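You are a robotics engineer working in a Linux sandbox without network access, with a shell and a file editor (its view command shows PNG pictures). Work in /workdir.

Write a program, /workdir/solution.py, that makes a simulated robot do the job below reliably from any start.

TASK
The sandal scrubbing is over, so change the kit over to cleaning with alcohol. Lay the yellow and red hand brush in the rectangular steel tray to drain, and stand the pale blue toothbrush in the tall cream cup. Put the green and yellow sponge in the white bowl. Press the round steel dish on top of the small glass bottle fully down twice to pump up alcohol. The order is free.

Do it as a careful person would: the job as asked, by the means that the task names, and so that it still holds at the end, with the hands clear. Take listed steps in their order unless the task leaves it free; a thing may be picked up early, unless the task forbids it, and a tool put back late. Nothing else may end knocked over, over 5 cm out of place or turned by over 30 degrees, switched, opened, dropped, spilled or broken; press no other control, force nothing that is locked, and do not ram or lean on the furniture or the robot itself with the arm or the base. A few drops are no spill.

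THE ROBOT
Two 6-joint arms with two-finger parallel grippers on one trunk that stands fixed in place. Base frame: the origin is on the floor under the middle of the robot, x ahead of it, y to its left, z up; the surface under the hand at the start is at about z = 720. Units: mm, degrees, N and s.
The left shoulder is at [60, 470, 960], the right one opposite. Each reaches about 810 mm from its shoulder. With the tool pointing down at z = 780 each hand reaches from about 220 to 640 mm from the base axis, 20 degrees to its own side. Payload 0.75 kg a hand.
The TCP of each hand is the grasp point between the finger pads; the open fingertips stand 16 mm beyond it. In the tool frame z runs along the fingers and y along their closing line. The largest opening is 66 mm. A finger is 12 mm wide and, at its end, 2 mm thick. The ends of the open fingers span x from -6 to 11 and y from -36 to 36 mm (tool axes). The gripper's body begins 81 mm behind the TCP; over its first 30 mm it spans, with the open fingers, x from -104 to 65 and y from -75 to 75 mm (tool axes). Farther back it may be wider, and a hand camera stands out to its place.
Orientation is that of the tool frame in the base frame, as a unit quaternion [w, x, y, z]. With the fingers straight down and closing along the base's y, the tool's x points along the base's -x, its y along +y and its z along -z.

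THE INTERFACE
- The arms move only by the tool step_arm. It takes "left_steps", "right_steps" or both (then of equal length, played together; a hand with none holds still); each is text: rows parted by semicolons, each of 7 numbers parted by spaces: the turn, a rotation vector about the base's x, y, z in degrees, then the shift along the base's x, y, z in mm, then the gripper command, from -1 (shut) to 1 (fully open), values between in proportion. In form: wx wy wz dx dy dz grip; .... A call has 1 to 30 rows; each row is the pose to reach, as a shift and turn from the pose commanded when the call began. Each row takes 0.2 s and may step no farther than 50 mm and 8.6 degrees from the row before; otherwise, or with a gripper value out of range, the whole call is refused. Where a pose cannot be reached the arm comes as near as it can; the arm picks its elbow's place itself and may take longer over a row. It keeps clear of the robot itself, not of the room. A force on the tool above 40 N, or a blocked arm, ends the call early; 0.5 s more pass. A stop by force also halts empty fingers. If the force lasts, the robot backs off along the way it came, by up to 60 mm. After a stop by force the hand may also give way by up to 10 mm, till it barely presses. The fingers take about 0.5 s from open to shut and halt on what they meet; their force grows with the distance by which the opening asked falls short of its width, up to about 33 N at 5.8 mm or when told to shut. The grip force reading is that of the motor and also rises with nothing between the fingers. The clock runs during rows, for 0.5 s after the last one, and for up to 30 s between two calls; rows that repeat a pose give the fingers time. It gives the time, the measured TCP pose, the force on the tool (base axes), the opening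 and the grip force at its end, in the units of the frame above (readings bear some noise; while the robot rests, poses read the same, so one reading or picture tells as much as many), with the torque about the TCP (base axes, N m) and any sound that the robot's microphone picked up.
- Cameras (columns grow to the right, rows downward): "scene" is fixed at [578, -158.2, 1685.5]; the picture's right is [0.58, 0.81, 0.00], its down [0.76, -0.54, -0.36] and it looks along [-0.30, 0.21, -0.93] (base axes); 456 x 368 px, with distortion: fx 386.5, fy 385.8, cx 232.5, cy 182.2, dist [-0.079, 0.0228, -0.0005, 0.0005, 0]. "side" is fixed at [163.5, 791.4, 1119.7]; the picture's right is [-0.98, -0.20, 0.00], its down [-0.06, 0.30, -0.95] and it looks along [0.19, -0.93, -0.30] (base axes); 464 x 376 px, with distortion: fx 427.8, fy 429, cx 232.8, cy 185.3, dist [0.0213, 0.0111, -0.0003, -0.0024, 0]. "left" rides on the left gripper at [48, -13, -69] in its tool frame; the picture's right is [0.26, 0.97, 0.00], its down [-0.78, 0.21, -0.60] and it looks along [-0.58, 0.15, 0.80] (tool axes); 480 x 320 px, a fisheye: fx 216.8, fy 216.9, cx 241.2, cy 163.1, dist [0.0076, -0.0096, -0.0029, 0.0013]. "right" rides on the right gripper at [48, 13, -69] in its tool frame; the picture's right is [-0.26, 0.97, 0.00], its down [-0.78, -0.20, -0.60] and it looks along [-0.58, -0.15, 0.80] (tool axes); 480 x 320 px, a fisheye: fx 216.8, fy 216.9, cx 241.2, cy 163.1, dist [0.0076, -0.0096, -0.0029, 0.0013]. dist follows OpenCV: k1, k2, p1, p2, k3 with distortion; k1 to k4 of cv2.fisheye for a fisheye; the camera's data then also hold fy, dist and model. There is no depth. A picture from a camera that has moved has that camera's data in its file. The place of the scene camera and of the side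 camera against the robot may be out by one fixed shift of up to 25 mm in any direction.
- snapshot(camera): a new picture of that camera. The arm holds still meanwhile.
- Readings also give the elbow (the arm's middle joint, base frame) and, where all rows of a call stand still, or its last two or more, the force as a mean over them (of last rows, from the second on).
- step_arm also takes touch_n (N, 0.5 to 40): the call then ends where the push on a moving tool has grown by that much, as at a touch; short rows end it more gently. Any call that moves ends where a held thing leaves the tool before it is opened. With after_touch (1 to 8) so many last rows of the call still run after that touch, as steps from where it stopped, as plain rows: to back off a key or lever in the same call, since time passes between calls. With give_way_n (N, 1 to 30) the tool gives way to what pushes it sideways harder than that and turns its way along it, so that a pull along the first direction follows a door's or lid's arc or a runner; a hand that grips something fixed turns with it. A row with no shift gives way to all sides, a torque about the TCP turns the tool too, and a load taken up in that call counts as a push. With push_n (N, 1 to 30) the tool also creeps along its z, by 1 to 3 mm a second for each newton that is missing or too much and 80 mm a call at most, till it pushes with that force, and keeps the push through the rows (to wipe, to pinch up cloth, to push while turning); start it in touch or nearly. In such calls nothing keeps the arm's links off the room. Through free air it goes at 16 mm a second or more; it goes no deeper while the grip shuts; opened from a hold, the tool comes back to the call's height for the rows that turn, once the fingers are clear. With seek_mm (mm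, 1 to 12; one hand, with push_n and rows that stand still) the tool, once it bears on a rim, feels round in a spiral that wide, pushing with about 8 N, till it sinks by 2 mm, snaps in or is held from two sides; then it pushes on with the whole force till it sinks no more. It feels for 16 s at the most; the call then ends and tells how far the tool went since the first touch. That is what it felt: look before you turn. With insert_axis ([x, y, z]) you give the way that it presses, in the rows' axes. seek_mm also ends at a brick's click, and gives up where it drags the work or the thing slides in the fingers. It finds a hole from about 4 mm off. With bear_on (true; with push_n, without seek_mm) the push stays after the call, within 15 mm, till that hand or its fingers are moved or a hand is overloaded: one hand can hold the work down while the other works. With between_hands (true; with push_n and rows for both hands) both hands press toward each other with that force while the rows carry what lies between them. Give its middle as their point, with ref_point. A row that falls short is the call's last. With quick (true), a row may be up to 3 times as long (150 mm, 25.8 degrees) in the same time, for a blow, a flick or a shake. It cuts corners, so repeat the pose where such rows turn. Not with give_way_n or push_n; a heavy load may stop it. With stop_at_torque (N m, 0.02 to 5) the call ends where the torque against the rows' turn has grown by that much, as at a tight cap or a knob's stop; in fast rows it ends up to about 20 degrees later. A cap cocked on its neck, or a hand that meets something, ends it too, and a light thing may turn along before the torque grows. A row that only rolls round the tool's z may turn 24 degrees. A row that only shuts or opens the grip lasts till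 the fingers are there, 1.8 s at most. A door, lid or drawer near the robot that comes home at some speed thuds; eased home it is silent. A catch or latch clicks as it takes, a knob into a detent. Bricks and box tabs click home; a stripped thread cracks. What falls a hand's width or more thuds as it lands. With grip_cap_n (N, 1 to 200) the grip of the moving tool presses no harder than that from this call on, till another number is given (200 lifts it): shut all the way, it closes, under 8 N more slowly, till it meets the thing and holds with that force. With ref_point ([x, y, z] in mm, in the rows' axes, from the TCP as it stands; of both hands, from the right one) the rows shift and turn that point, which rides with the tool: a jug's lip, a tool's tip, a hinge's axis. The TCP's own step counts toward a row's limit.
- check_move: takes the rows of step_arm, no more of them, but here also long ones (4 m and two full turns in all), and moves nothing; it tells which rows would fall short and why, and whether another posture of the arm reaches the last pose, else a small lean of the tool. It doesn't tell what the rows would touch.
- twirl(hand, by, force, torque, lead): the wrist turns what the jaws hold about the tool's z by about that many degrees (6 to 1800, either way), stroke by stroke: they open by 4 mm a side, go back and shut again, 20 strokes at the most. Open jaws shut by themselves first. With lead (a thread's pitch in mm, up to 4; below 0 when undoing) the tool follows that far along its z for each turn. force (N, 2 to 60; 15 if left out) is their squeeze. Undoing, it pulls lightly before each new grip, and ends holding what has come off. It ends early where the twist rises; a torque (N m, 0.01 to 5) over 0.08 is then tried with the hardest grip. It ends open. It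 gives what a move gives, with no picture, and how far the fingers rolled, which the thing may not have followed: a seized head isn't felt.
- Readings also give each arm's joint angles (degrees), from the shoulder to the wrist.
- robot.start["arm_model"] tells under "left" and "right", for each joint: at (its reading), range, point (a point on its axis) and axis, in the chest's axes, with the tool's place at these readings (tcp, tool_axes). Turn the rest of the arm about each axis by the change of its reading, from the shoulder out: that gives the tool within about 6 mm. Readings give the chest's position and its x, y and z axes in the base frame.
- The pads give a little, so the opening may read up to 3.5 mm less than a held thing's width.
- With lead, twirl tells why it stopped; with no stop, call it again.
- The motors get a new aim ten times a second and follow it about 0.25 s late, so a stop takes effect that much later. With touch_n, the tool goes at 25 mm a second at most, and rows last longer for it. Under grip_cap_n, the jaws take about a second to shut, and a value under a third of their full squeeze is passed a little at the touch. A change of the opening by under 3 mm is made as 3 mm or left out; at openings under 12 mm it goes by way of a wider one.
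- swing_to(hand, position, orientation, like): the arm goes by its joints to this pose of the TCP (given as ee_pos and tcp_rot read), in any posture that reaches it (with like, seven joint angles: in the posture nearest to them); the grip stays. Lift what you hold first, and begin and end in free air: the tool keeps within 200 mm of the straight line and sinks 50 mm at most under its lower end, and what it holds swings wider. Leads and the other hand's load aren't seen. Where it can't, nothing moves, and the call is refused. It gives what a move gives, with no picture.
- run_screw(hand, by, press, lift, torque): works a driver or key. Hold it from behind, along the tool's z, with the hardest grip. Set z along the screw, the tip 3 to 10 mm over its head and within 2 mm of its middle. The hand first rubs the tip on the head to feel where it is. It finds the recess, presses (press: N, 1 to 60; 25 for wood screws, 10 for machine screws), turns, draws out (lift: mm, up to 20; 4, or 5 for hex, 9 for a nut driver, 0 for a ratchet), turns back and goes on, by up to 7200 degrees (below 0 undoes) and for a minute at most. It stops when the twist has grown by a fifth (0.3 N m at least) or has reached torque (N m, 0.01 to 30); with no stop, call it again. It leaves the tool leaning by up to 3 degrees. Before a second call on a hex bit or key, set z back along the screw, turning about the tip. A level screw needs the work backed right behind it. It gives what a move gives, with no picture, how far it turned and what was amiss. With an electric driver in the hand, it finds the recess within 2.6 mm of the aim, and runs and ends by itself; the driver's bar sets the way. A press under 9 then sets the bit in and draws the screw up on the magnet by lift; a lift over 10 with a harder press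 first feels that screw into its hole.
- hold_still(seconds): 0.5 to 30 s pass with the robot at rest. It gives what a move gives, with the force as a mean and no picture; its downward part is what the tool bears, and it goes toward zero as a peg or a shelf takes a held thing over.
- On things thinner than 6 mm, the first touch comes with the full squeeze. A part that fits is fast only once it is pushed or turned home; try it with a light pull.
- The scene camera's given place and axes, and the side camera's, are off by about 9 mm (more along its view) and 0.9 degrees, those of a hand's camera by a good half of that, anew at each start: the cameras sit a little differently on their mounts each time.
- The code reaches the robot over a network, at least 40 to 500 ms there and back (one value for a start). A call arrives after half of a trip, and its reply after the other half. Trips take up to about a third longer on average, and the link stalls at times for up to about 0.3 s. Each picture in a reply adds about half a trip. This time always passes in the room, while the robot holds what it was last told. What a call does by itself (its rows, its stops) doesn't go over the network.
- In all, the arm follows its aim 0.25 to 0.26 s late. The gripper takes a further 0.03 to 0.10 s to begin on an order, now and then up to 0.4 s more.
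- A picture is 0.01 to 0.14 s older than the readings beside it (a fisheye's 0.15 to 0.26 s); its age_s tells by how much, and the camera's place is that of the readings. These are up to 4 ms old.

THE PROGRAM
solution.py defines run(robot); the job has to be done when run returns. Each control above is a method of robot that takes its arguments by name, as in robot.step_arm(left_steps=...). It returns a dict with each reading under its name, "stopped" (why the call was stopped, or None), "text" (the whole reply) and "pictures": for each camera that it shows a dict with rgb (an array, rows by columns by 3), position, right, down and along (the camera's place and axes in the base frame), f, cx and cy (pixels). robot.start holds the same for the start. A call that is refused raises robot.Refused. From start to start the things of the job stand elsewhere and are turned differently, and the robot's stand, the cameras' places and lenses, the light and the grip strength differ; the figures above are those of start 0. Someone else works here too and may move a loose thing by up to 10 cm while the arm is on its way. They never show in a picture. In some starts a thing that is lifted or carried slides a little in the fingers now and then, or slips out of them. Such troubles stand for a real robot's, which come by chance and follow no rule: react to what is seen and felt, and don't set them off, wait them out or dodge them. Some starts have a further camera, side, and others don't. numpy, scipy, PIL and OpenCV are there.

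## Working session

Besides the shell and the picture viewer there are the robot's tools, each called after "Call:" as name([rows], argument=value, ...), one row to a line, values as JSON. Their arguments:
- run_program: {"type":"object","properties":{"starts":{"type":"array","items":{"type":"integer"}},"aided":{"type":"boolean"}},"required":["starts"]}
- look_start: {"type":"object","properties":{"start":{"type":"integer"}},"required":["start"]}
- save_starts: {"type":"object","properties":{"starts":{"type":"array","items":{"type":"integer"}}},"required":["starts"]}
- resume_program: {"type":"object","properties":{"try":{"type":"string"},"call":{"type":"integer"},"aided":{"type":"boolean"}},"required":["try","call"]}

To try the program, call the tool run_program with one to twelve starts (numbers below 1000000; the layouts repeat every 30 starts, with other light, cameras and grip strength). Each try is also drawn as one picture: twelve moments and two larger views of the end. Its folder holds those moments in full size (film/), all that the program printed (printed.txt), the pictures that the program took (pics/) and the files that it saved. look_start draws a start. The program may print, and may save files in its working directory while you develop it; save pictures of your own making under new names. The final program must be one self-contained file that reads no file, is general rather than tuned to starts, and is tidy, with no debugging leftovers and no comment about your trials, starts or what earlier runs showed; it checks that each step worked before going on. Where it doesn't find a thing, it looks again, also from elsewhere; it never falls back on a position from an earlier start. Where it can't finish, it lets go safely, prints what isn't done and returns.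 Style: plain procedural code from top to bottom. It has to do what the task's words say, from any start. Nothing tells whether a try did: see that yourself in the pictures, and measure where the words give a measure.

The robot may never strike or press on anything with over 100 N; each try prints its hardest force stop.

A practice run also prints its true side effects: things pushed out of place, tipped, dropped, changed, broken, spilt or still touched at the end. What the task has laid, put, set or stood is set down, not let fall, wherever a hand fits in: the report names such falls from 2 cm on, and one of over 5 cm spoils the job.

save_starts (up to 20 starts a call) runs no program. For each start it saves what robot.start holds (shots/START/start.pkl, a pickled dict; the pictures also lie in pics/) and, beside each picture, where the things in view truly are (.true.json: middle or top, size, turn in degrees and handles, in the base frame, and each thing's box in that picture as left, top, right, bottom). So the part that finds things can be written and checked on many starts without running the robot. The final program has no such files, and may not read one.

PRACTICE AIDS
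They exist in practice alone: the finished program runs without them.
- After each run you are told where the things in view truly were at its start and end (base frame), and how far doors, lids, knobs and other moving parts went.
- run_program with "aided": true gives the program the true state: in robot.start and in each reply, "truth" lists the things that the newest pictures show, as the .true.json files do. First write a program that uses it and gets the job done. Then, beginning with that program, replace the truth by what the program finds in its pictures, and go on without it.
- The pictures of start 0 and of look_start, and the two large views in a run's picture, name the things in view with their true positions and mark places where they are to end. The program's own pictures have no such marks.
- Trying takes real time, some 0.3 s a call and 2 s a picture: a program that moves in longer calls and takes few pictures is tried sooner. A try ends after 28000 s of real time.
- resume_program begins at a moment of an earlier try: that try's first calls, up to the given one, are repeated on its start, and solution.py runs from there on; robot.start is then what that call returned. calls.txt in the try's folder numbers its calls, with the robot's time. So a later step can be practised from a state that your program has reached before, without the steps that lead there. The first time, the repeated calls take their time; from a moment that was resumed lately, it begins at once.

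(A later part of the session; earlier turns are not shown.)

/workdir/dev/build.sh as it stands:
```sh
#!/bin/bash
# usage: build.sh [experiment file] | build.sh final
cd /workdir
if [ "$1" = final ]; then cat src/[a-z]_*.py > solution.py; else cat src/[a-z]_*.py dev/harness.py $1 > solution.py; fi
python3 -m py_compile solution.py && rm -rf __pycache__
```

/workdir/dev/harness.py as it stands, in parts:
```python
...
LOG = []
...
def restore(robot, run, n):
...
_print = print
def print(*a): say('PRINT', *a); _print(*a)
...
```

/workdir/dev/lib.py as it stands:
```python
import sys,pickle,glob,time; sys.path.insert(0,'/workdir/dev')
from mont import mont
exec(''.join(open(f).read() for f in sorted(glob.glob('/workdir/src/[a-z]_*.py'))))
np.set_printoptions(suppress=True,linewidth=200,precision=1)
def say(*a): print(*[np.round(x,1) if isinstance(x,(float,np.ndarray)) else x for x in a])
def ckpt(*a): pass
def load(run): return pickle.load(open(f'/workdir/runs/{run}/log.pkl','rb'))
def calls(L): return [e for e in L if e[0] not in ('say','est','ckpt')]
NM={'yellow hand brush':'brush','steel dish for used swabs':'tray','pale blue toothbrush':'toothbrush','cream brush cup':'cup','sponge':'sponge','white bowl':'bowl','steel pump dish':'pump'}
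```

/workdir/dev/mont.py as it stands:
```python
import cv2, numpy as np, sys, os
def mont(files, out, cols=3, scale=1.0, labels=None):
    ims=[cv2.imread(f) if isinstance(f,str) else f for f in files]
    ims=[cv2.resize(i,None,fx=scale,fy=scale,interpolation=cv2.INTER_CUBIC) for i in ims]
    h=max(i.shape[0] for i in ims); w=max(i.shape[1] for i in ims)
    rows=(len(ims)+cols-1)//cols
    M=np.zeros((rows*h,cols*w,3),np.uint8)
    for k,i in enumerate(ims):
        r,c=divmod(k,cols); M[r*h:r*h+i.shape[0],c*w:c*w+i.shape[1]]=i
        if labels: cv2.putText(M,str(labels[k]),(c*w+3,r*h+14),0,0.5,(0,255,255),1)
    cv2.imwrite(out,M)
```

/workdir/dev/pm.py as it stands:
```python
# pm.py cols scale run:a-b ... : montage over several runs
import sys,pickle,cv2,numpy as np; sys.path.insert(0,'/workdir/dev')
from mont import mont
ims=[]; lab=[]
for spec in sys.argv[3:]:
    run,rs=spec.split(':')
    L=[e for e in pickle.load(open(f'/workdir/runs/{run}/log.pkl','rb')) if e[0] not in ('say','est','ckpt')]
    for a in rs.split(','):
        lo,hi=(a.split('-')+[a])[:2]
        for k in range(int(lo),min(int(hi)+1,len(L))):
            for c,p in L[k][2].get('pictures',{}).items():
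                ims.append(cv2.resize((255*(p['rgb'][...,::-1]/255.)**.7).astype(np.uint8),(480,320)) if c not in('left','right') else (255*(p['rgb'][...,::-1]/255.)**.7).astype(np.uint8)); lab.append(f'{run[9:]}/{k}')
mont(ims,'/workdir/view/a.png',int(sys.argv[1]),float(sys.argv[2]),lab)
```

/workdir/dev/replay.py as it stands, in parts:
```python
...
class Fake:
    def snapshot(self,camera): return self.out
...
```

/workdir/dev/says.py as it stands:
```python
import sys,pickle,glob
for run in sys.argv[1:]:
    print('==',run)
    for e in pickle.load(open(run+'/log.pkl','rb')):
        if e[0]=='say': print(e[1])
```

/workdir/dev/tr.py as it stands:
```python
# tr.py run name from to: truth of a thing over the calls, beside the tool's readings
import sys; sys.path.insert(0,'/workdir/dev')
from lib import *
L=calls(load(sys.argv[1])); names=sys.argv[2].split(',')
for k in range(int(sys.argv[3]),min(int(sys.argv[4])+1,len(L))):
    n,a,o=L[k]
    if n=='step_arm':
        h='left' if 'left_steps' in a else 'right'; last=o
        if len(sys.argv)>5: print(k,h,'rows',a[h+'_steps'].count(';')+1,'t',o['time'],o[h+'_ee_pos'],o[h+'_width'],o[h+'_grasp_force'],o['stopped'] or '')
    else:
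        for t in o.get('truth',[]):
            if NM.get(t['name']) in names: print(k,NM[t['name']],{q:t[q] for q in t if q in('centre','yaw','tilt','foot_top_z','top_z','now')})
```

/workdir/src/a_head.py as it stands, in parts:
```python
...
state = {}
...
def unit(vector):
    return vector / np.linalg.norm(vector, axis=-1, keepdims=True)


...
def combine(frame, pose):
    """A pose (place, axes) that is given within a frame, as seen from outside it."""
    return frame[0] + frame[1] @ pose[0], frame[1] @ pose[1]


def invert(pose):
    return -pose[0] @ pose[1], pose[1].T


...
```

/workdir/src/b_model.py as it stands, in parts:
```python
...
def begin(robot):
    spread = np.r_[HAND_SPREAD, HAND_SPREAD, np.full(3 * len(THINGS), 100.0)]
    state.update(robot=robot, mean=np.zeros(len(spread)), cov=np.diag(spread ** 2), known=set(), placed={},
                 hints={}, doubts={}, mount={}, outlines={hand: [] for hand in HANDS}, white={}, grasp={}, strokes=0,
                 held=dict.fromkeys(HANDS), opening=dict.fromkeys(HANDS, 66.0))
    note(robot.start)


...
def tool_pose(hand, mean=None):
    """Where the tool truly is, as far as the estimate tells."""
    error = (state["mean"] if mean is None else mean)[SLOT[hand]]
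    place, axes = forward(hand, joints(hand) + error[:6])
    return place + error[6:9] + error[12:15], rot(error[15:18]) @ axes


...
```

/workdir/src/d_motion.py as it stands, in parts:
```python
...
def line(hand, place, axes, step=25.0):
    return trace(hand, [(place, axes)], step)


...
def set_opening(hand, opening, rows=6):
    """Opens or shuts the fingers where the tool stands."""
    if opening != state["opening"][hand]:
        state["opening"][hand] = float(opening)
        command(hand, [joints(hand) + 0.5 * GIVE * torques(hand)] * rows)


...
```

```bash
cd /workdir && python3 dev/says.py runs/020_start31 | head -40; python3 dev/tr.py 020_start31 sponge,bowl 28 60 v
```

```text
== runs/020_start31
[17] CKPT sponge
[17] plan sponge right 17.9 [-33.   18.   14.5] [  9.6   7.1 -44.3]
[21] sponge 110 True off [ -0.1   0.2 109.2] 65.9
[23] sponge 60 True off [ 0.2  0.2 59.7] 65.9
[25] sponge 36 True off [-0.4 -0.5 36.2] 65.9
[30] sponge 0 True off [-0.2  0.8  0.6] 65.9
[31] STOPPED stopped in row 4 (right hand): the held thing left the tool; the commanded pose is now the measured one
[31] width 28.6 4.3
[32] width 28.4 4.3
[32] rest 3.1 [17.5 -0.  41. ] [-54.1  -0.  171.7]
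[36] vantage [-49.1  89.  112.9] {'bowl', 'brush'}
[40] bowl 74 False off [14.7 -0.9 75.9] 28.4
[44] bowl 29.5 True off [ 5.7 -1.4 28.7] 28.4
[49] bowl 0 True off [-0.3 -0.2  0.4] 28.1
[56] cover sponge [0.0, 0.0, 0.177, 0.006]
[56] CKPT pump
[59] pump 110 True off [  1.    0.1 114.5] 0.0
[61] pump 55 True off [-0.4  1.  57.4] 0.0
[63] pump 25 True off [ 0.3  0.2 25.9] 0.0
[65] pump 8 True off [-0.4 -0.2  8.9] 0.0
[66] 0 tip [ 1.5  0.1 -0.2] F [5.1 0.7 8.8]
[67] 6 tip [ 1.2  0.1 -1. ] F [ 2.6  0.2 12.9]
[68] 12 tip [ 1.2  0.1 -2.5] F [ 3.4  1.3 18.2]
[69] 16 tip [ 1.   0.2 -3.1] F [ 6.6  2.9 21.8]
[70] 20 tip [ 1.  -0.1 -4.3] F [ 3.2  1.5 23.7]
[71] 24 tip [ 0.9  0.1 -5.2] F [ 5.6  3.5 27.8]
[72] 27 tip [ 0.6 -0.3 -5.8] F [ 6.3  2.8 30.4]
[73] 30 tip [ 0.6 -0.1 -6.4] F [ 6.1  2.6 32.8]
[74] 33 tip [ 0.5 -0.3 -6.6] F [ 7.2  2.5 35.5]
[75] STOPPED stopped in row 2 (right hand): the force on the tool passed its limit at 40 N (the readings are from after the stop); the commanded pose is now the measured one
[75] 36 tip [ 1.4 -1.7 -2.5] F [-4. -3. 12.]
[76] sunk 6.4
[78] pump 25 True off [ 0.3  0.6 26.3] 0.0
[83] pump 8 True off [-0.7 -0.2  8.1] 0.0
[84] 0 tip [ 0.1  0.  -0. ] F [-6.4 -2.7  5.1]
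[85] 6 tip [ 0.3 -0.1 -1.7] F [-10.1  -5.   11.1]
[86] 12 tip [ 0.2 -0.1 -2.5] F [-2.3 -2.  16.9]
[87] 16 tip [ 0.3 -0.1 -3.7] F [-4.8 -3.2 19.6]
[88] 20 tip [ 0.2 -0.3 -4.2] F [-1.2 -1.8 23.6]
28 right rows 4 t 59.7 [323.4, -236.4, 749.9] 65.9 0.0 
29 right rows 4 t 61.1 [323.2, -237.3, 749.4] 65.9 0.1 
30 sponge {'centre': [302.0, -219.0, 736.0], 'top_z': 752.0}
30 bowl {'centre': [498.0, -184.0, 750.0], 'yaw': 93.0, 'tilt': 0, 'foot_top_z': [720.0, 779.0]}
31 right rows 9 t 63.1 [323.4, -237.6, 749.4] 28.6 4.3 stopped in row 4 (right hand): the held thing left the tool; the commanded pose is now the measured one
32 right rows 8 t 65.3 [325.7, -233.7, 874.5] 28.4 4.3 
33 sponge {'centre': [305.0, -220.0, 851.0], 'top_z': 880.0}
33 bowl {'centre': [498.0, -184.0, 750.0], 'yaw': 93.0, 'tilt': 0, 'foot_top_z': [720.0, 779.0]}
34 right rows 10 t 68.5 [467.3, -104.0, 903.5] 28.4 4.1 
35 right rows 4 t 70.0 [469.3, -100.4, 914.0] 28.4 3.8 
36 sponge {'centre': [466.0, -97.0, 878.0], 'top_z': 925.0}
36 bowl {'centre': [498.0, -184.0, 750.0], 'yaw': 93.0, 'tilt': 0, 'foot_top_z': [720.0, 779.0]}
37 right rows 7 t 72.5 [532.8, -187.3, 912.4] 28.4 4.7 
38 right rows 5 t 74.1 [531.0, -191.8, 876.4] 28.4 4.6 
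39 right rows 4 t 75.5 [533.1, -189.8, 877.1] 28.4 4.1 
40 sponge {'centre': [530.0, -187.0, 841.0], 'top_z': 888.0}
40 bowl {'centre': [498.0, -184.0, 750.0], 'yaw': 93.0, 'tilt': 0, 'foot_top_z': [720.0, 779.0]}
41 right rows 5 t 77.4 [523.8, -189.9, 833.3] 28.4 4.4 
42 right rows 4 t 78.8 [524.2, -189.8, 832.2] 28.4 4.6 
43 right rows 4 t 80.3 [523.0, -190.6, 829.2] 28.4 4.1 
44 sponge {'centre': [520.0, -187.0, 793.0], 'top_z': 840.0}
44 bowl {'centre': [498.0, -184.0, 750.0], 'yaw': 93.0, 'tilt': 0, 'foot_top_z': [720.0, 779.0]}
45 right rows 5 t 82.3 [518.3, -190.4, 803.8] 28.1 4.3 
46 right rows 4 t 83.7 [518.4, -189.1, 802.7] 28.1 3.6 
47 right rows 4 t 85.2 [515.4, -189.9, 799.5] 28.1 3.8 
48 right rows 4 t 86.6 [516.5, -189.9, 800.8] 28.1 4.6 
49 sponge {'centre': [511.0, -184.0, 769.0], 'top_z': 813.0}
49 bowl {'centre': [498.0, -184.0, 750.0], 'yaw': 93.0, 'tilt': 0, 'foot_top_z': [720.0, 779.0]}
50 right rows 6 t 88.8 [516.3, -189.4, 801.1] 65.9 0.0 
51 right rows 10 t 91.5 [509.5, -189.5, 849.3] 65.9 0.1 
52 sponge {'centre': [506.0, -193.0, 805.0], 'top_z': 855.0}
52 bowl {'centre': [498.0, -184.0, 750.0], 'yaw': 93.0, 'tilt': 0, 'foot_top_z': [720.0, 779.0]}
53 right rows 4 t 93.1 [509.9, -189.8, 868.5] 65.9 0.1 
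54 right rows 30 t 99.8 [498.0, -192.8, 911.0] 65.9 0.0 
55 right rows 1 t 100.7 [498.1, -192.8, 911.1] 65.9 0.1 
56 sponge {'centre': [499.0, -187.0, 771.0], 'top_z': 807.0}
56 bowl {'centre': [498.0, -184.0, 750.0], 'yaw': 93.0, 'tilt': 0, 'foot_top_z': [720.0, 779.0]}
57 right rows 6 t 103.1 [498.3, -192.5, 911.3] 0.0 20.4 
58 right rows 11 t 105.9 [385.3, -337.4, 949.9] 0.0 20.9 
59 sponge {'centre': [499.0, -187.0, 771.0], 'top_z': 807.0}
59 bowl {'centre': [498.0, -184.0, 750.0], 'yaw': 93.0, 'tilt': 0, 'foot_top_z': [720.0, 779.0]}
60 right rows 6 t 108.4 [383.9, -336.7, 892.8] 0.0 21.1 
```

```bash
cd /workdir && python3 dev/pm.py 3 1.0 020_start31:30,33,44,49,52,56; ls runs/020_start31/film; tail -5 runs/020_start31/calls.txt
```

```text
00_0s.png
01_20s.png
02_48s.png
03_65s.png
04_85s.png
05_106s.png
06_126s.png
07_150s.png
08_179s.png
09_212s.png
10_254s.png
11_288s.png
172 280.6 s step_arm
173 280.8 s snapshot
174 284.1 s step_arm
175 284.3 s snapshot
176 288.4 s step_arm
```

View /workdir/view/a.png

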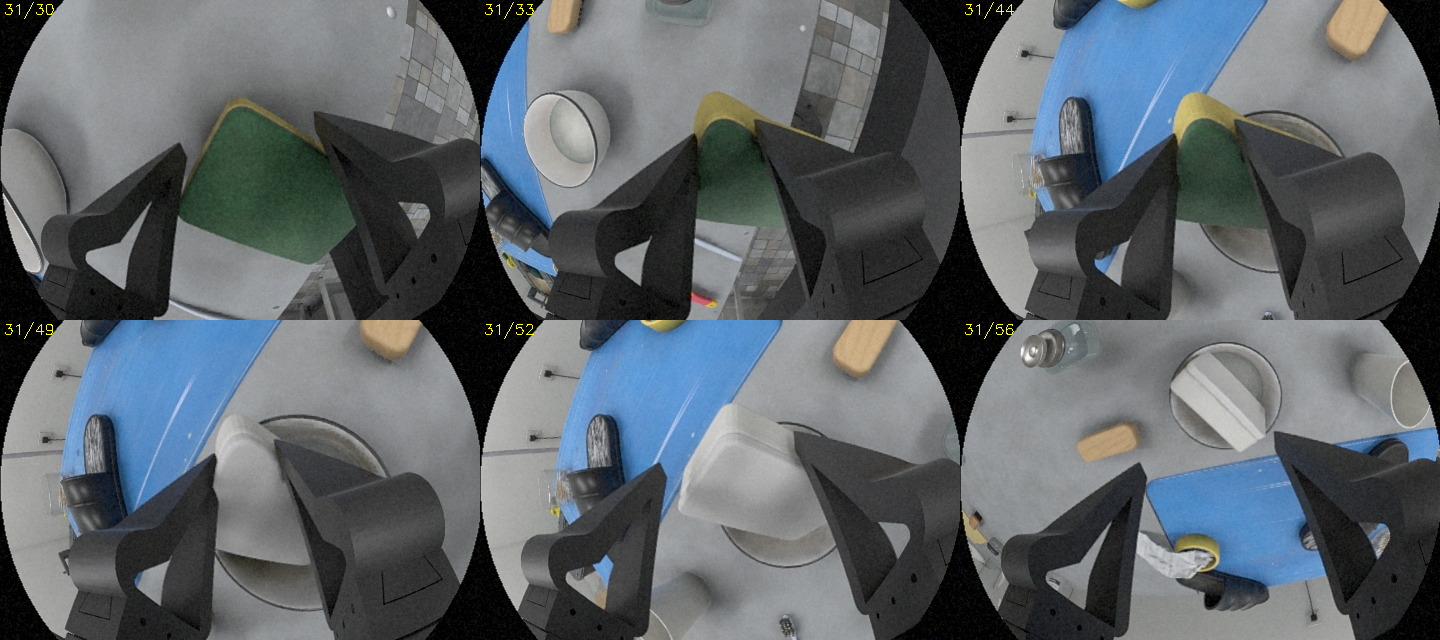

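```bash
cd /workdir && cat dev/exp8.py; cat dev/lib.py; for r in runs/020* runs/019* runs/016_start19; do echo $r $(python3 dev/says.py $r | grep -E "plan sponge|bowl 0 |\] rest" | head -3 | tr '\n' ' ' | cut -c1-220); done
```

```text
def sp():
    for t in state['reading'].get('truth', []):
        if t['name'] == 'sponge': return np.array(t['centre']), np.array(t['corners'])
def inhand(h):
    c, K = sp(); p, A = tool_pose(h)
    n = unit(np.cross(K[2] - K[0], K[3] - K[1])) @ A
    return (c - p) @ A, n * np.sign(n[2])
def cycle(h, opening, cap, height, flip, home):
    state['known'].add('sponge'); look(h)
    HOLD['sponge']['height'] = height; pts = hand_points(66)
    _, g = cheapest((c + strain(h, *combine(frame_of('sponge'), g), pts, ('sponge',)) + 100 * ((invert(g)[0][0] > 0) != flip), g) for c, g in grasps('sponge'))
    close_in(h, 'sponge', g, (40, 0))
    set_opening(h, opening, 8 if opening else 22, grip_cap_n=cap)
    p, A = tool_pose(h); w = width(h); c0, n0 = inhand(h)
    ang = lambda n: np.degrees(np.arccos(min(1, n @ n0)))
    line(h, p + UP * 125, A); c1, n1 = inhand(h)
    out = unit((p - sp()[0]) * [1, 1, 0])
    line(h, p + UP * 125 + [40, 0, 0], rot(np.cross(out, UP) * 30) @ A); line(h, p + UP * 125, A); c2, n2 = inhand(h); w1 = width(h); f = state['reading'][h + '_grasp_force']
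    q, B = combine((np.r_[home[:2], TABLE + 3], frame_of('sponge')[1]), g)
    if ang(n2) > 20: q = q + UP * 8
    trace(h, [(q + UP * 60, B), (q, B)], 14); s0 = sp()[0]; set_opening(h, 66, 7, grip_cap_n=200); s1 = sp()[0]
    line(h, q - 100 * B[:, 2], B, 16); s2 = sp()[0]
    _print(f'R {opening} {cap} {height} {int(c0[0] > 0)}: w {w} {w1} f {f} turn {ang(n1):.0f} {ang(n2):.0f} shift {np.linalg.norm(c2 - c0):.0f} pop {np.linalg.norm(s1 - s0):.0f}', 'STUCK' if s2[2] > 742 else '')
    return 730 < s2[2] <= 742
def experiment(robot):
    begin(robot); h = 'right'; look('left'); park('left'); sweep('right', 320, 1000, 0); find('sponge', 'bowl')
    home = np.array([max(where('sponge')[0], 310), where('sponge')[1]])
    for flip in (True, False) * 2:
      for v in ((36, 200, 10), (29, 200, 10), (22, 200, 10), (36, 200, 4), (29, 200, 4), (22, 200, 4), (0, 4, 4)):
        try:
            if not cycle(h, *v, flip, home): return
        except Trouble as t: _print(v, t); recover(); find('sponge')
import sys,pickle,glob,time; sys.path.insert(0,'/workdir/dev')
from mont import mont
exec(''.join(open(f).read() for f in sorted(glob.glob('/workdir/src/[a-z]_*.py'))))
np.set_printoptions(suppress=True,linewidth=200,precision=1)
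def say(*a): print(*[np.round(x,1) if isinstance(x,(float,np.ndarray)) else x for x in a])
def ckpt(*a): pass
def load(run): return pickle.load(open(f'/workdir/runs/{run}/log.pkl','rb'))
def calls(L): return [e for e in L if e[0] not in ('say','est','ckpt')]
NM={'yellow hand brush':'brush','steel dish for used swabs':'tray','pale blue toothbrush':'toothbrush','cream brush cup':'cup','sponge':'sponge','white bowl':'bowl','steel pump dish':'pump'}
runs/020_start18 [17] plan sponge right 12.3 [-33. -18. 14.5] [ -1.8 -11.8 45.4] [32] rest 1.5 [-8.8 15.2 41. ] [ 18.3 31.7 -58.1] [46] bowl 0 True off [ 1. -0.9 0.5] 26.7
runs/020_start19 [17] plan sponge right 15.0 [-33. 18. 13.4] [ 5.7 -2.4 -45. ] [31] rest 3.2 [12.4 12.4 41. ] [ 40.9 17. -129.8] [46] bowl 0 True off [-0.2 -0.3 0.7] 26.8
runs/020_start31 [17] plan sponge right 17.9 [-33. 18. 14.5] [ 9.6 7.1 -44.3] [32] rest 3.1 [17.5 -0. 41. ] [-54.1 -0. 171.7] [49] bowl 0 True off [-0.3 -0.2 0.4] 28.1
runs/020_start32 [17] plan sponge right 12.3 [-33. 18. 14.5] [ 1.8 -11.8 -45.4] [30] rest 1.5 [15.2 8.8 41. ] [ 45.4 12.2 -143.9] [44] bowl 0 True off [-0.6 -0.7 0.9] 27.6
runs/020_start33 [17] plan sponge right 22.5 [-33. -18. 14.5] [-9.6 7.1 44.3] [31] rest 6.5 [15.2 8.8 41. ] [ 45.4 12.2 -143.9] [46] bowl 0 True off [-1.2 1.3 1.4] 27.0
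runs/020_start34 [17] plan sponge right 14.1 [-33. -18. 13.4] [-5.7 -2.4 45. ] [30] rest 2.3 [15.2 8.8 41. ] [ 45.4 12.2 -143.9] [44] bowl 0 True off [-0.7 0.6 -0.7] 29.4
runs/020_start35 [19] plan sponge right 12.3 [33. 18. 14.5] [ -14.6 2.2 -133.9] [33] rest 1.5 [-4.5 16.9 41. ] [ 31.9 -24.5 101.3] [45] bowl 0 True off [-0.2 -0.7 -0.4] 27.6
runs/020_start36 [17] plan sponge right 35.7 [ 33. -18. 13.4] [ -5.7 2.4 -45. ] [30] rest 2.3 [16.9 -4.5 41. ] [ -4.6 -34.8 -14.5] [40] bowl 0 True off [ 0. -0.3 1. ] 27.0
runs/020_start37 [17] plan sponge right 12.3 [-33. 18. 14.5] [ 1.8 -11.8 -45.4] [29] rest 1.5 [12.4 12.4 41. ] [ 40.9 17. -129.8] [43] bowl 0 True off [-0.7 -0.8 -0.3] 29.2
runs/020_start40 [17] plan sponge right 16.8 [-33. 18. 13.4] [ 5.7 -2.4 -45. ] [29] rest 2.3 [16.9 4.5 41. ] [ 49.8 6.6 -157.9] [41] bowl 0 True off [-0.5 -0. 0.9] 27.0
runs/019_start10
runs/019_start14
runs/019_start18
runs/019_start8
runs/016_start19 [17] plan sponge right 14.7 [-33. 18. 13.4] [ 5.7 -2.4 -45. ] [28] rest 3.2 [ 8.8 15.2 41. ] [ 36.5 21. -115.6] [39] bowl 0 True off [-1.2 -0.3 -0.2] 11.6
```

```bash
cd /workdir && python3 dev/pm.py 4 0.75 016_start19:39-44 020_start18:46-49 020_start19:46-49 020_start32:44-47 020_start33:46-49 020_start34:44-47 020_start37:43-46 020_start40:41-44;  python3 dev/tr.py 016_start19 sponge 39 50 v
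```

```text
39 sponge {'centre': [502.0, -7.0, 771.0], 'top_z': 809.0}
40 right rows 7 t 82.3 [517.8, 3.4, 806.1] 66.0 0.0 
41 right rows 9 t 84.9 [500.9, -12.8, 842.6] 66.0 0.0 
42 sponge {'centre': [492.0, -18.0, 803.0], 'top_z': 854.0}
43 right rows 5 t 87.1 [500.6, -12.6, 870.7] 66.0 0.1 
44 right rows 30 t 94.0 [464.7, -32.2, 909.7] 66.0 0.0 
45 right rows 7 t 96.1 [458.6, -42.8, 905.9] 66.0 0.1 
46 sponge {'centre': [504.0, -28.0, 874.0], 'top_z': 907.0}
47 right rows 8 t 99.7 [448.2, -51.1, 961.9] 66.0 0.1 
48 sponge {'centre': [481.0, -20.0, 933.0], 'top_z': 964.0}
49 right rows 5 t 102.8 [448.5, -51.6, 962.6] 0.0 23.6 
50 right rows 11 t 105.7 [383.8, -240.1, 955.0] 0.0 23.0 
```

View /workdir/view/a.png

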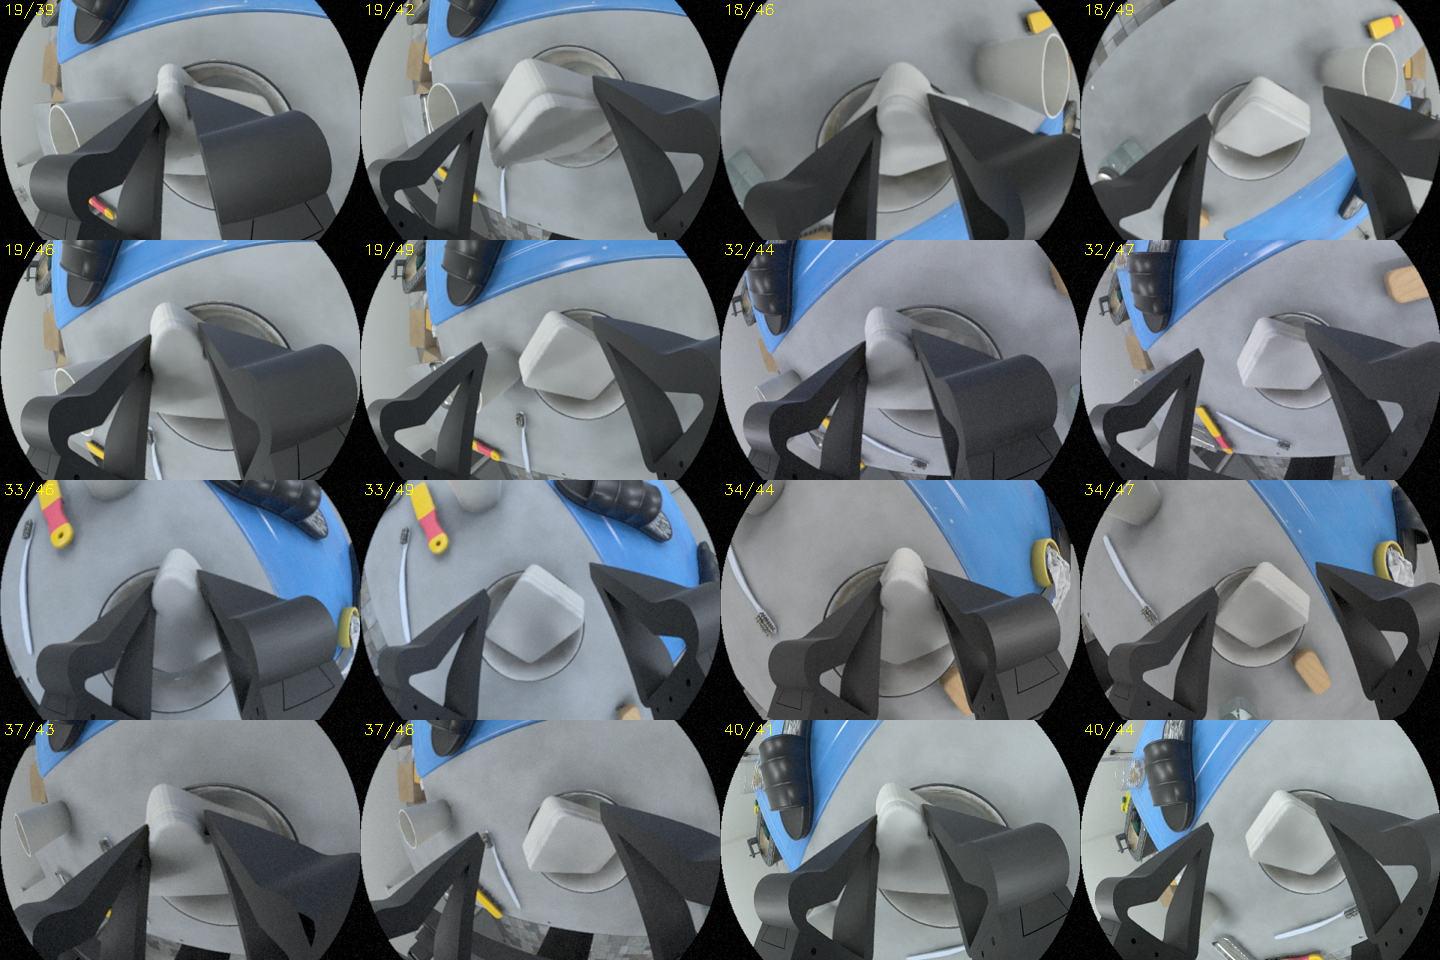

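```bash
cd /workdir && cat > /tmp/z.py <<'E'
import sys,pickle,cv2,numpy as np
ims=[]
for run,k in (('016_start19',42),('016_start19',46),('020_start31',52),('020_start31',49)):
    L=[e for e in pickle.load(open(f'/workdir/runs/{run}/log.pkl','rb')) if e[0] not in ('say','est','ckpt')]
    p=L[k][2]['pictures']['right']['rgb'][50:250,130:400,::-1]
    ims.append(cv2.resize((255*(p/255.)**.6).astype(np.uint8),None,fx=2.6,fy=2.6,interpolation=cv2.INTER_CUBIC))
    for t in L[k][2]['truth']:
        if t['name']=='sponge': print(run,k,t)
cv2.imwrite('/workdir/view/a.png',np.vstack([np.hstack(ims[:2]),np.hstack(ims[2:])]))
E
python3 /tmp/z.py
```

```text
016_start19 42 {'name': 'sponge', 'centre': [492.0, -18.0, 803.0], 'corners': [[531.0, -13.0, 842.0], [490.0, 29.0, 831.0], [453.0, -19.0, 773.0], [494.0, -65.0, 774.0]], 'top_z': 854.0}
016_start19 46 {'name': 'sponge', 'centre': [504.0, -28.0, 874.0], 'corners': [[552.0, -2.0, 863.0], [494.0, 26.0, 869.0], [456.0, -54.0, 883.0], [515.0, -82.0, 878.0]], 'top_z': 907.0}
020_start31 52 {'name': 'sponge', 'centre': [506.0, -193.0, 805.0], 'corners': [[541.0, -221.0, 838.0], [553.0, -166.0, 817.0], [471.0, -166.0, 772.0], [459.0, -221.0, 793.0]], 'top_z': 855.0}
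020_start31 49 {'name': 'sponge', 'centre': [511.0, -184.0, 769.0], 'corners': [[551.0, -213.0, 793.0], [553.0, -160.0, 793.0], [471.0, -156.0, 743.0], [471.0, -215.0, 754.0]], 'top_z': 813.0}
```

View /workdir/view/a.png

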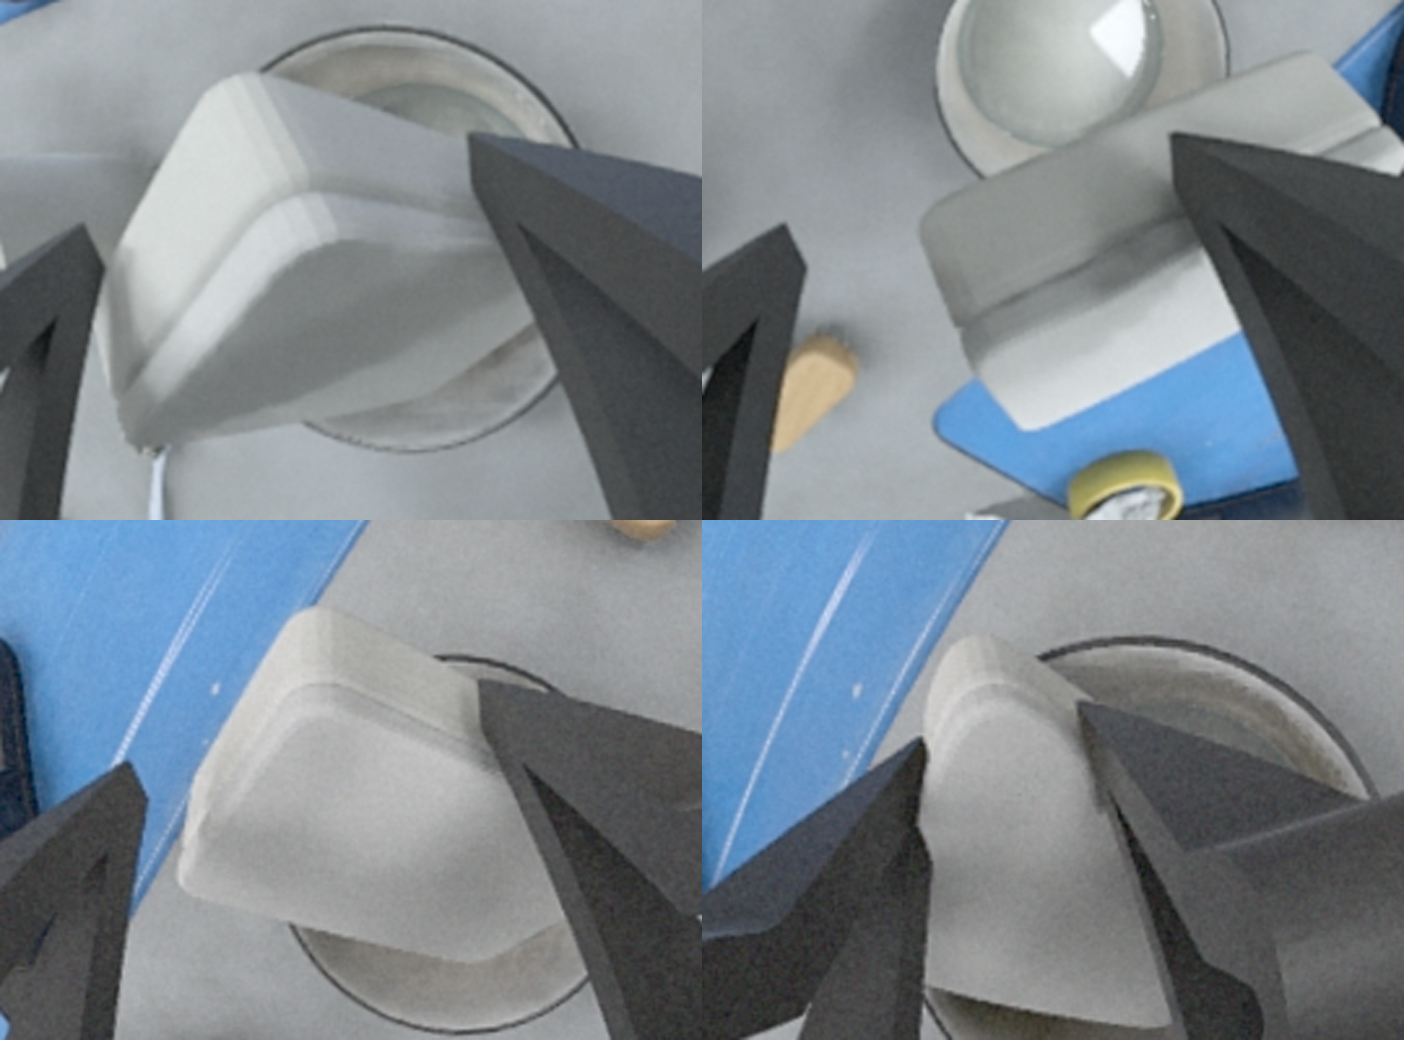

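```bash
cd /workdir && for r in runs/017* runs/018* runs/019*; do echo == $r; head -40 $r/printed.txt | cut -c1-120; done; python3 - <<'E'
import pickle
d=pickle.load(open('/workdir/shots/0/start.pkl','rb')) if __import__('os').path.exists('/workdir/shots/0/start.pkl') else None
import json,glob
f=glob.glob('/workdir/shots/0/pics/*scene*.true.json')
for t in json.load(open(f[0])):
    if 'sponge' in str(t): print(t)
E
```

```text
== runs/017_start19
15 14.8 13.2 13.5 ([320.0, -16.0, 738.0], 758.0) ([322.0, -15.0, 782.0], 804.0) ([317.0, -9.0, 736.0], 752.0) 
4 39.4 36.2 2.7 ([317.0, -8.0, 737.0], 753.0) ([319.0, -5.0, 784.0], 803.0) ([316.0, -7.0, 736.0], 752.0) 
6 29.8 23.6 3.2 ([314.0, -7.0, 737.0], 754.0) ([314.0, -3.0, 786.0], 807.0) ([314.0, -4.0, 736.0], 752.0) 
9 27.2 23.4 5.3 ([312.0, -5.0, 737.0], 755.0) ([316.0, -3.0, 781.0], 802.0) ([309.0, -3.0, 736.0], 752.0) 
15 13.8 12.0 12.6 ([310.0, -4.0, 738.0], 758.0) ([311.0, -3.0, 782.0], 804.0) ([303.0, 3.0, 736.0], 752.0) 
4 40.0 35.8 2.7 ([303.0, 3.0, 737.0], 753.0) ([304.0, 4.0, 780.0], 803.0) ([301.0, 3.0, 736.0], 752.0) 
6 23.8 21.2 4.6 ([301.0, 6.0, 738.0], 757.0) ([301.0, 7.0, 787.0], 806.0) ([299.0, 7.0, 736.0], 752.0) 
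9 19.6 17.2 5.7 ([297.0, 9.0, 738.0], 759.0) ([298.0, 9.0, 786.0], 809.0) ([298.0, 10.0, 736.0], 752.0) 
15 15.6 14.0 12.8 ([298.0, 13.0, 737.0], 756.0) ([300.0, 14.0, 778.0], 801.0) ([294.0, 7.0, 736.0], 752.0) 
4 41.6 38.4 2.7 ([294.0, 7.0, 737.0], 754.0) ([295.0, 9.0, 782.0], 801.0) ([293.0, 5.0, 736.0], 752.0) 
6 33.0 30.2 3.5 ([293.0, 5.0, 737.0], 753.0) ([296.0, 7.0, 782.0], 803.0) ([292.0, 5.0, 736.0], 752.0) 
9 24.4 16.8 5.4 ([292.0, 4.0, 737.0], 755.0) ([293.0, 9.0, 790.0], 812.0) ([288.0, 7.0, 736.0], 752.0) 
15 11.0 11.0 13.5 ([289.0, 9.0, 739.0], 760.0) ([289.0, 9.0, 783.0], 805.0) ([285.0, 10.0, 736.0], 752.0) 
== runs/018_start10
15: w 11.4 10.4 droop 1 2 
6: w 26.8 21.1 droop -1 -1 
10: w 20.7 11.8 droop 35 35 
the sponge is not where it was
bove exception, another exception occurred:

Traceback (most recent call last):
  File "solution.py", line 1268, in run
    try: (experiment if 'experiment' in globals() else _run)(Proxy(robot))
         ~~~~~~~~~~~~~~~~~~~~~~~~~~~~~~~~~~~~~~~~~~~~~~~~~~~^^^^^^^^^^^^^^
  File "solution.py", line 1292, in experiment
    except Trouble as t: _print(t); recover(); find('sponge')
                                               ~~~~^^^^^^^^^^
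  File "solution.py", line 883, in find
    inspect(state["hints"].pop(name)[1])
    ~~~~~~~^^^^^^^^^^^^^^^^^^^^^^^^^^^^^
  File "solution.py", line 856, in inspect
    place = raised(points, spot - axes @ (mount_pose(hand)[0] + distance * sight_line), axes)
                                          ~~~~~~~~~~^^^^^^
  File "solution.py", line 254, in mount_pose
    place, axes = state["mount"][hand]
                  ~~~~~~~~~~~~~~^^^^^^
KeyError: 'left'

== runs/018_start18
15: w 12.5 12.0 droop 20 21 
6: w 22.5 22.4 droop 8 7 
10: w 21.8 9.9 droop 8 8 
22: w 9.5 9.4 droop 2 3 
15: w 8.1 8.0 droop 7 6 
6: w 23.0 14.8 droop 25 25 
10: w 18.9 9.1 droop 6 5 
22: w 10.9 10.9 droop 3 2 
the sponge is not where it was
bove exception, another exception occurred:

Traceback (most recent call last):
  File "solution.py", line 1268, in run
    try: (experiment if 'experiment' in globals() else _run)(Proxy(robot))
         ~~~~~~~~~~~~~~~~~~~~~~~~~~~~~~~~~~~~~~~~~~~~~~~~~~~^^^^^^^^^^^^^^
  File "solution.py", line 1292, in experiment
    except Trouble as t: _print(t); recover(); find('sponge')
                                               ~~~~^^^^^^^^^^
  File "solution.py", line 883, in find
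    inspect(state["hints"].pop(name)[1])
    ~~~~~~~^^^^^^^^^^^^^^^^^^^^^^^^^^^^^
  File "solution.py", line 856, in inspect
    place = raised(points, spot - axes @ (mount_pose(hand)[0] + distance * sight_line), axes)
                                          ~~~~~~~~~~^^^^^^
  File "solution.py", line 254, in mount_pose
    place, axes = state["mount"][hand]
                  ~~~~~~~~~~~~~~^^^^^^
KeyError: 'left'

== runs/019_start10
R 36 200 10 1: w 35.5 35.5 f 3.3 turn 13 13 shift 5 pop 4 
(29, 200, 10) the sponge has moved
R 22 200 10 1: w 22.4 22.0 f 3.5 turn 13 17 shift 6 pop 13 
R 36 200 4 1: w 35.5 35.5 f 2.4 turn 1 1 shift 2 pop 5 
R 29 200 4 1: w 27.9 27.7 f 3.9 turn 2 2 shift 2 pop 5 
R 22 200 4 1: w 21.5 20.9 f 3.4 turn 17 16 shift 8 pop 2 
R 0 4 4 1: w 23.4 23.4 f 2.8 turn 7 7 shift 6 pop 1 
R 36 200 10 0: w 35.5 35.5 f 3.8 turn 14 14 shift 6 pop 2 
R 29 200 10 0: w 28.1 28.1 f 5.1 turn 7 8 shift 5 pop 4 
R 22 200 10 0: w 24.5 22.8 f 6.3 turn 6 6 shift 4 pop 4 
R 36 200 4 0: w 35.1 35.0 f 3.2 turn 9 8 shift 5 pop 2 
R 29 200 4 0: w 28.3 28.3 f 4.8 turn 15 15 shift 5 pop 3 
R 22 200 4 0: w 24.7 22.0 f 6.7 turn 7 6 shift 4 pop 4 
R 0 4 4 0: w 40.7 39.7 f 2.6 turn 6 6 shift 4 pop 2 
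R 36 200 10 1: w 35.0 35.0 f 2.7 turn 6 6 shift 3 pop 1 
R 29 200 10 1: w 27.9 27.7 f 4.8 turn 1 2 shift 4 pop 4 
R 22 200 10 1: w 21.9 21.3 f 4.0 turn 16 16 shift 12 pop 2 
R 36 200 4 1: w 35.7 35.7 f 3.3 turn 6 19 shift 2 pop 4 
R 29 200 4 1: w 27.9 27.9 f 4.5 turn 28 27 shift 3 pop 8 
R 22 200 4 1: w 21.5 21.5 f 6.0 turn 3 3 shift 3 pop 4 
R 0 4 4 1: w 32.3 21.1 f 2.7 turn 33 33 shift 17 pop 7 
R 36 200 10 0: w 35.3 35.1 f 3.3 turn 7 7 shift 5 pop 3 
R 29 200 10 0: w 28.7 28.7 f 4.3 turn 7 7 shift 5 pop 3 
R 22 200 10 0: w 20.5 20.5 f 7.2 turn 7 7 shift 6 pop 4 
R 36 200 4 0: w 35.3 35.3 f 3.4 turn 21 21 shift 4 pop 10 
R 29 200 4 0: w 28.3 28.3 f 4.9 turn 7 7 shift 4 pop 3 
R 22 200 4 0: w 16.3 22.6 f 6.4 turn 8 13 shift 5 pop 3 
R 0 4 4 0: w 44.8 41.8 f 3.0 turn 14 13 shift 3 pop 6 
== runs/019_start14
R 36 200 10 1: w 37.0 37.0 f 2.6 turn 3 4 shift 2 pop 5 
R 29 200 10 1: w 30.0 30.0 f 4.3 turn 3 3 shift 2 pop 3 
R 22 200 10 1: w 23.5 23.5 f 5.5 turn 9 9 shift 3 pop 3 
R 36 200 4 1: w 36.8 36.8 f 2.4 turn 2 2 shift 2 pop 4 
R 29 200 4 1: w 30.0 30.0 f 3.9 turn 26 26 shift 3 pop 15 
R 22 200 4 1: w 22.2 22.2 f 4.4 turn 4 4 shift 3 pop 3 
R 0 4 4 1: w 30.2 30.0 f 2.9 turn 15 15 shift 4 pop 3 
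R 36 200 10 0: w 37.0 36.8 f 3.0 turn 5 5 shift 5 pop 3 
R 29 200 10 0: w 30.0 30.0 f 4.5 turn 7 7 shift 6 pop 3 
R 22 200 10 0: w 23.5 23.5 f 5.9 turn 16 16 shift 5 pop 4 
R 36 200 4 0: w 37.0 37.0 f 2.4 turn 11 12 shift 5 pop 2 
R 29 200 4 0: w 30.2 30.2 f 4.8 turn 8 8 shift 4 pop 1 
R 22 200 4 0: w 23.8 23.8 f 5.9 turn 7 15 shift 4 pop 2 
R 0 4 4 0: w 41.0 36.8 f 3.0 turn 17 7 shift 4 pop 2 
R 36 200 10 1: w 36.5 36.5 f 2.7 turn 6 12 shift 2 pop 2 
R 29 200 10 1: w 29.8 29.5 f 2.9 turn 11 11 shift 4 pop 3 
R 22 200 10 1: w 24.2 22.5 f 4.6 turn 10 10 shift 5 pop 4 
R 36 200 4 1: w 36.5 36.0 f 0.1 turn 31 31 shift 123 pop 7 STUCK
== runs/019_start18
R 36 200 10 1: w 35.4 35.4 f 3.3 turn 2 2 shift 1 pop 3 
R 29 200 10 1: w 28.6 28.6 f 4.3 turn 2 2 shift 2 pop 4 
R 22 200 10 1: w 21.6 21.6 f 6.5 turn 4 14 shift 3 pop 5 
R 36 200 4 1: w 34.9 34.9 f 2.6 turn 4 4 shift 2 pop 2 
R 29 200 4 1: w 27.4 27.3 f 3.9 turn 38 38 shift 5 pop 10 
R 22 200 4 1: w 24.4 21.1 f 5.5 turn 1 8 shift 3 pop 6 
R 0 4 4 1: w 33.9 0.0 f 0.0 turn 41 42 shift 128 pop 692 
== runs/019_start8
R 36 200 10 1: w 35.6 35.6 f 3.6 turn 24 25 shift 3 pop 12 
R 29 200 10 1: w 29.4 30.4 f 4.0 turn 5 5 shift 3 pop 3 
R 22 200 10 1: w 24.2 23.2 f 6.2 turn 2 2 shift 2 pop 5 
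R 36 200 4 1: w 35.6 35.6 f 2.8 turn 5 6 shift 2 pop 7 
R 29 200 4 1: w 30.4 30.4 f 3.9 turn 4 4 shift 3 pop 5 
R 22 200 4 1: w 21.4 21.4 f 6.8 turn 1 1 shift 1 pop 4 
R 0 4 4 1: w 28.2 21.7 f 3.1 turn 14 14 shift 4 pop 3 
R 36 200 10 0: w 36.0 36.0 f 3.0 turn 7 7 shift 4 pop 3 
R 29 200 10 0: w 29.8 29.4 f 3.9 turn 6 3 shift 4 pop 3 
R 22 200 10 0: w 23.2 23.2 f 5.6 turn 6 6 shift 2 pop 5 
R 36 200 4 0: w 36.0 36.0 f 2.8 turn 9 9 shift 4 pop 4 
R 29 200 4 0: w 30.7 29.4 f 4.6 turn 7 7 shift 4 pop 2 
R 22 200 4 0: w 23.2 23.2 f 6.2 turn 6 7 shift 4 pop 4 
R 0 4 4 0: w 40.3 38.4 f 3.1 turn 16 16 shift 2 pop 2 
R 36 200 10 1: w 35.6 35.6 f 2.4 turn 14 14 shift 3 pop 5 
R 29 200 10 1: w 30.1 29.8 f 3.4 turn 4 5 shift 2 pop 6 
R 22 200 10 1: w 23.9 22.0 f 3.0 turn 30 29 shift 4 pop 10 
R 36 200 4 1: w 35.6 35.6 f 3.0 turn 1 1 shift 2 pop 4 
R 29 200 4 1: w 30.4 30.4 f 4.4 turn 14 14 shift 2 pop 7 
R 22 200 4 1: w 23.9 23.2 f 5.5 turn 12 12 shift 3 pop 6 
R 0 4 4 1: w 38.4 38.4 f 2.5 turn 13 14 shift 2 pop 5 
R 36 200 10 0: w 36.3 36.0 f 2.7 turn 7 15 shift 4 pop 5 
R 29 200 10 0: w 29.4 29.4 f 4.9 turn 6 7 shift 4 pop 2 
R 22 200 10 0: w 21.7 21.7 f 6.8 turn 5 5 shift 4 pop 4 
R 36 200 4 0: w 36.6 36.6 f 2.8 turn 15 15 shift 5 pop 4 
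R 29 200 4 0: w 30.4 30.4 f 4.2 turn 7 7 shift 4 pop 3 
R 22 200 4 0: w 24.2 23.6 f 6.2 turn 7 6 shift 3 pop 5 
R 0 4 4 0: w 41.2 38.1 f 2.1 turn 12 9 shift 3 pop 5 
```

```bash
cd /workdir && cat > dev/exp9.py <<'E'
def sp(tag, h='right'):
    state['robot'].snapshot(camera=h)
    for t in LOG[-1][2]['truth']:
        if t['name'] == 'sponge':
            p, A = tool_pose(h); _print(tag, 'c', t['centre'], 'in tool', (np.array(t['centre']) - p) @ A, 'corners', str((np.array(t['corners']) - p) @ A).replace('\n', ''))
def experiment(robot):
    begin(robot); restore(robot, '020_start31', 49); h = 'right'
    sp('before'); state['held'][h] = None
    frame = combine(tool_pose(h), invert(state["grasp"][h]))
    set_opening(h, 66); sp('open')
    place, axes = tool_pose(h)
    aside = 25 * frame[1] @ unit(state["grasp"][h][0] * [1, 1, 0])
    for t in (0.2, 0.4, 0.6, 1.0):
        line(h, place + t * (-45 * axes[:, 2] + aside), axes, 8); sp(t)
E
dev/build.sh dev/exp9.py
```

```text
(no output)
```

Call:
resume_program(try="020_start31", call=49, aided=true)

```text
start 31: the program ran to its end; ended at 97 s after 11 calls; force stops 0; side effects: sponge is still touched; picture: runs/021_start31/film.png
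truly, at the start (base frame, mm): yellow hand brush middle [331.0, 124.0, 732.0], turned -32.0 degrees; steel dish for used swabs middle [410.0, 310.0, 729.0], turned -144.0 degrees; pale blue toothbrush middle [323.0, -26.0, 727.0], turned -27.0 degrees; cream brush cup middle [505.0, 16.0, 768.0], turned 51.0 degrees; sponge middle [302.0, -220.0, 736.0]; white bowl middle [498.0, -184.0, 750.0], turned 93.0 degrees; steel pump dish middle [380.0, -340.0, 815.0], slid to -0.0 (shut 0.0, open 6.0); steel pump collar middle [380.0, -340.0, 768.0], turned -90.0 degrees; glass pump bottle middle [380.0, -340.0, 760.0], turned -90.0 degrees; nail brush middle [520.0, -350.0, 737.0], turned -90.0 degrees
truly, at the end (base frame, mm): yellow hand brush middle [331.0, 124.0, 732.0], turned -32.0 degrees; steel dish for used swabs middle [410.0, 310.0, 729.0], turned -144.0 degrees; pale blue toothbrush middle [323.0, -26.0, 727.0], turned -27.0 degrees; cream brush cup middle [505.0, 16.0, 768.0], turned 51.0 degrees; sponge middle [505.0, -194.0, 806.0]; white bowl middle [498.0, -184.0, 750.0], turned 93.0 degrees; steel pump dish middle [380.0, -340.0, 815.0], slid to -0.0 (shut 0.0, open 6.0); nail brush middle [520.0, -350.0, 737.0], turned -90.0 degrees; steel pump collar middle [380.0, -340.0, 768.0], turned -90.0 degrees; glass pump bottle middle [380.0, -340.0, 760.0], turned -90.0 degrees; yellow tape roll middle [780.0, -298.0, 735.0], turned -50.0 degrees; black right sandal middle [716.0, 9.0, 760.0], turned 136.0 degrees; white wipe middle [775.0, -341.0, 750.0], its own corners [[769.0, -263.0, 747.0], [708.0, -405.0, 721.0], [821.0, -429.0, 720.0], [794.0, -269.0, 744.0]], 58% lying open; black left sandal middle [942.0, -268.0, 760.0], turned 45.0 degrees
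truly, parts that move: steel pump dish slides from 0 (shut) to 6 (open) mm: -0 at the start, -0 to -0 on the way, -0 at the end
before c [511.0, -184.0, 769.0] in tool [-31.4   5.6  18.7] corners [[ 21.1  -6.5  29.5] [-14.  -45.5  21.5] [-84.3  19.    9.6] [-38.2  57.4  11.3]]
open c [507.0, -185.0, 769.0] in tool [-32.3   9.1  16.5] corners [[-18.5 -44.1  20.3] [-86.4  18.3   5.9] [-46.1  62.3  12.8] [ 20.5  -0.4  27.8]]
0.2 c [508.0, -188.0, 772.0] in tool [-32.1  11.1  22.5] corners [[ 20.2  -2.6  29. ] [-23.4 -43.4  27.3] [-86.   24.9  16. ] [-42.5  65.8  17.7]]
0.4 c [510.0, -191.0, 777.0] in tool [-30.5  12.4  28.9] corners [[-21.5 -41.5  37.5] [-84.4  28.   31.4] [-40.1  66.7  21.2] [ 22.9  -1.5  26.8]]
0.6 c [510.0, -195.0, 785.0] in tool [-28.5  12.6  30.3] corners [[-14.9 -39.8  40.9] [-83.2  22.   33.3] [-42.7  65.3  20.4] [ 25.9   1.9  27.7]]
1.0 c [505.0, -194.0, 806.0] in tool [-30.4  12.7  28.7] corners [[ 23.9   0.2  29.1] [-18.8 -40.2  39.1] [-84.1  24.5  29. ] [-42.4  65.9  19.1]]
```

```bash
cd /workdir && cat > dev/exp9.py <<'E'
def sp(tag, h='right'):
    state['robot'].snapshot(camera=h)
    for t in LOG[-1][2]['truth']:
        if t['name'] == 'sponge':
            p, A = tool_pose(h); _print(tag, 'c', t['centre'], 'in tool', (np.array(t['centre']) - p) @ A, 'corners', str((np.array(t['corners']) - p) @ A).replace('\n', ''))
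def experiment(robot):
    begin(robot); t0 = robot.start['time']; h = 'right'
    L = [e for e in pickle.load(open('/workdir/runs/020_start31/log.pkl', 'rb')) if e[0] not in ('say', 'est', 'ckpt')]
    n = min(range(len(L)), key=lambda k: abs(L[k][2].get('time', -9) - t0)); _print('call', n)
    restore(robot, '020_start31', n)
    sp('before'); state['held'][h] = None
    set_opening(h, 66); sp('open')
    place, axes = tool_pose(h)
    for t in (0.5, 1.0):
        line(h, place + t * (-45 * axes[:, 2]), axes, 8); sp(t)
E
dev/build.sh dev/exp9.py
```

```text
(no output)
```

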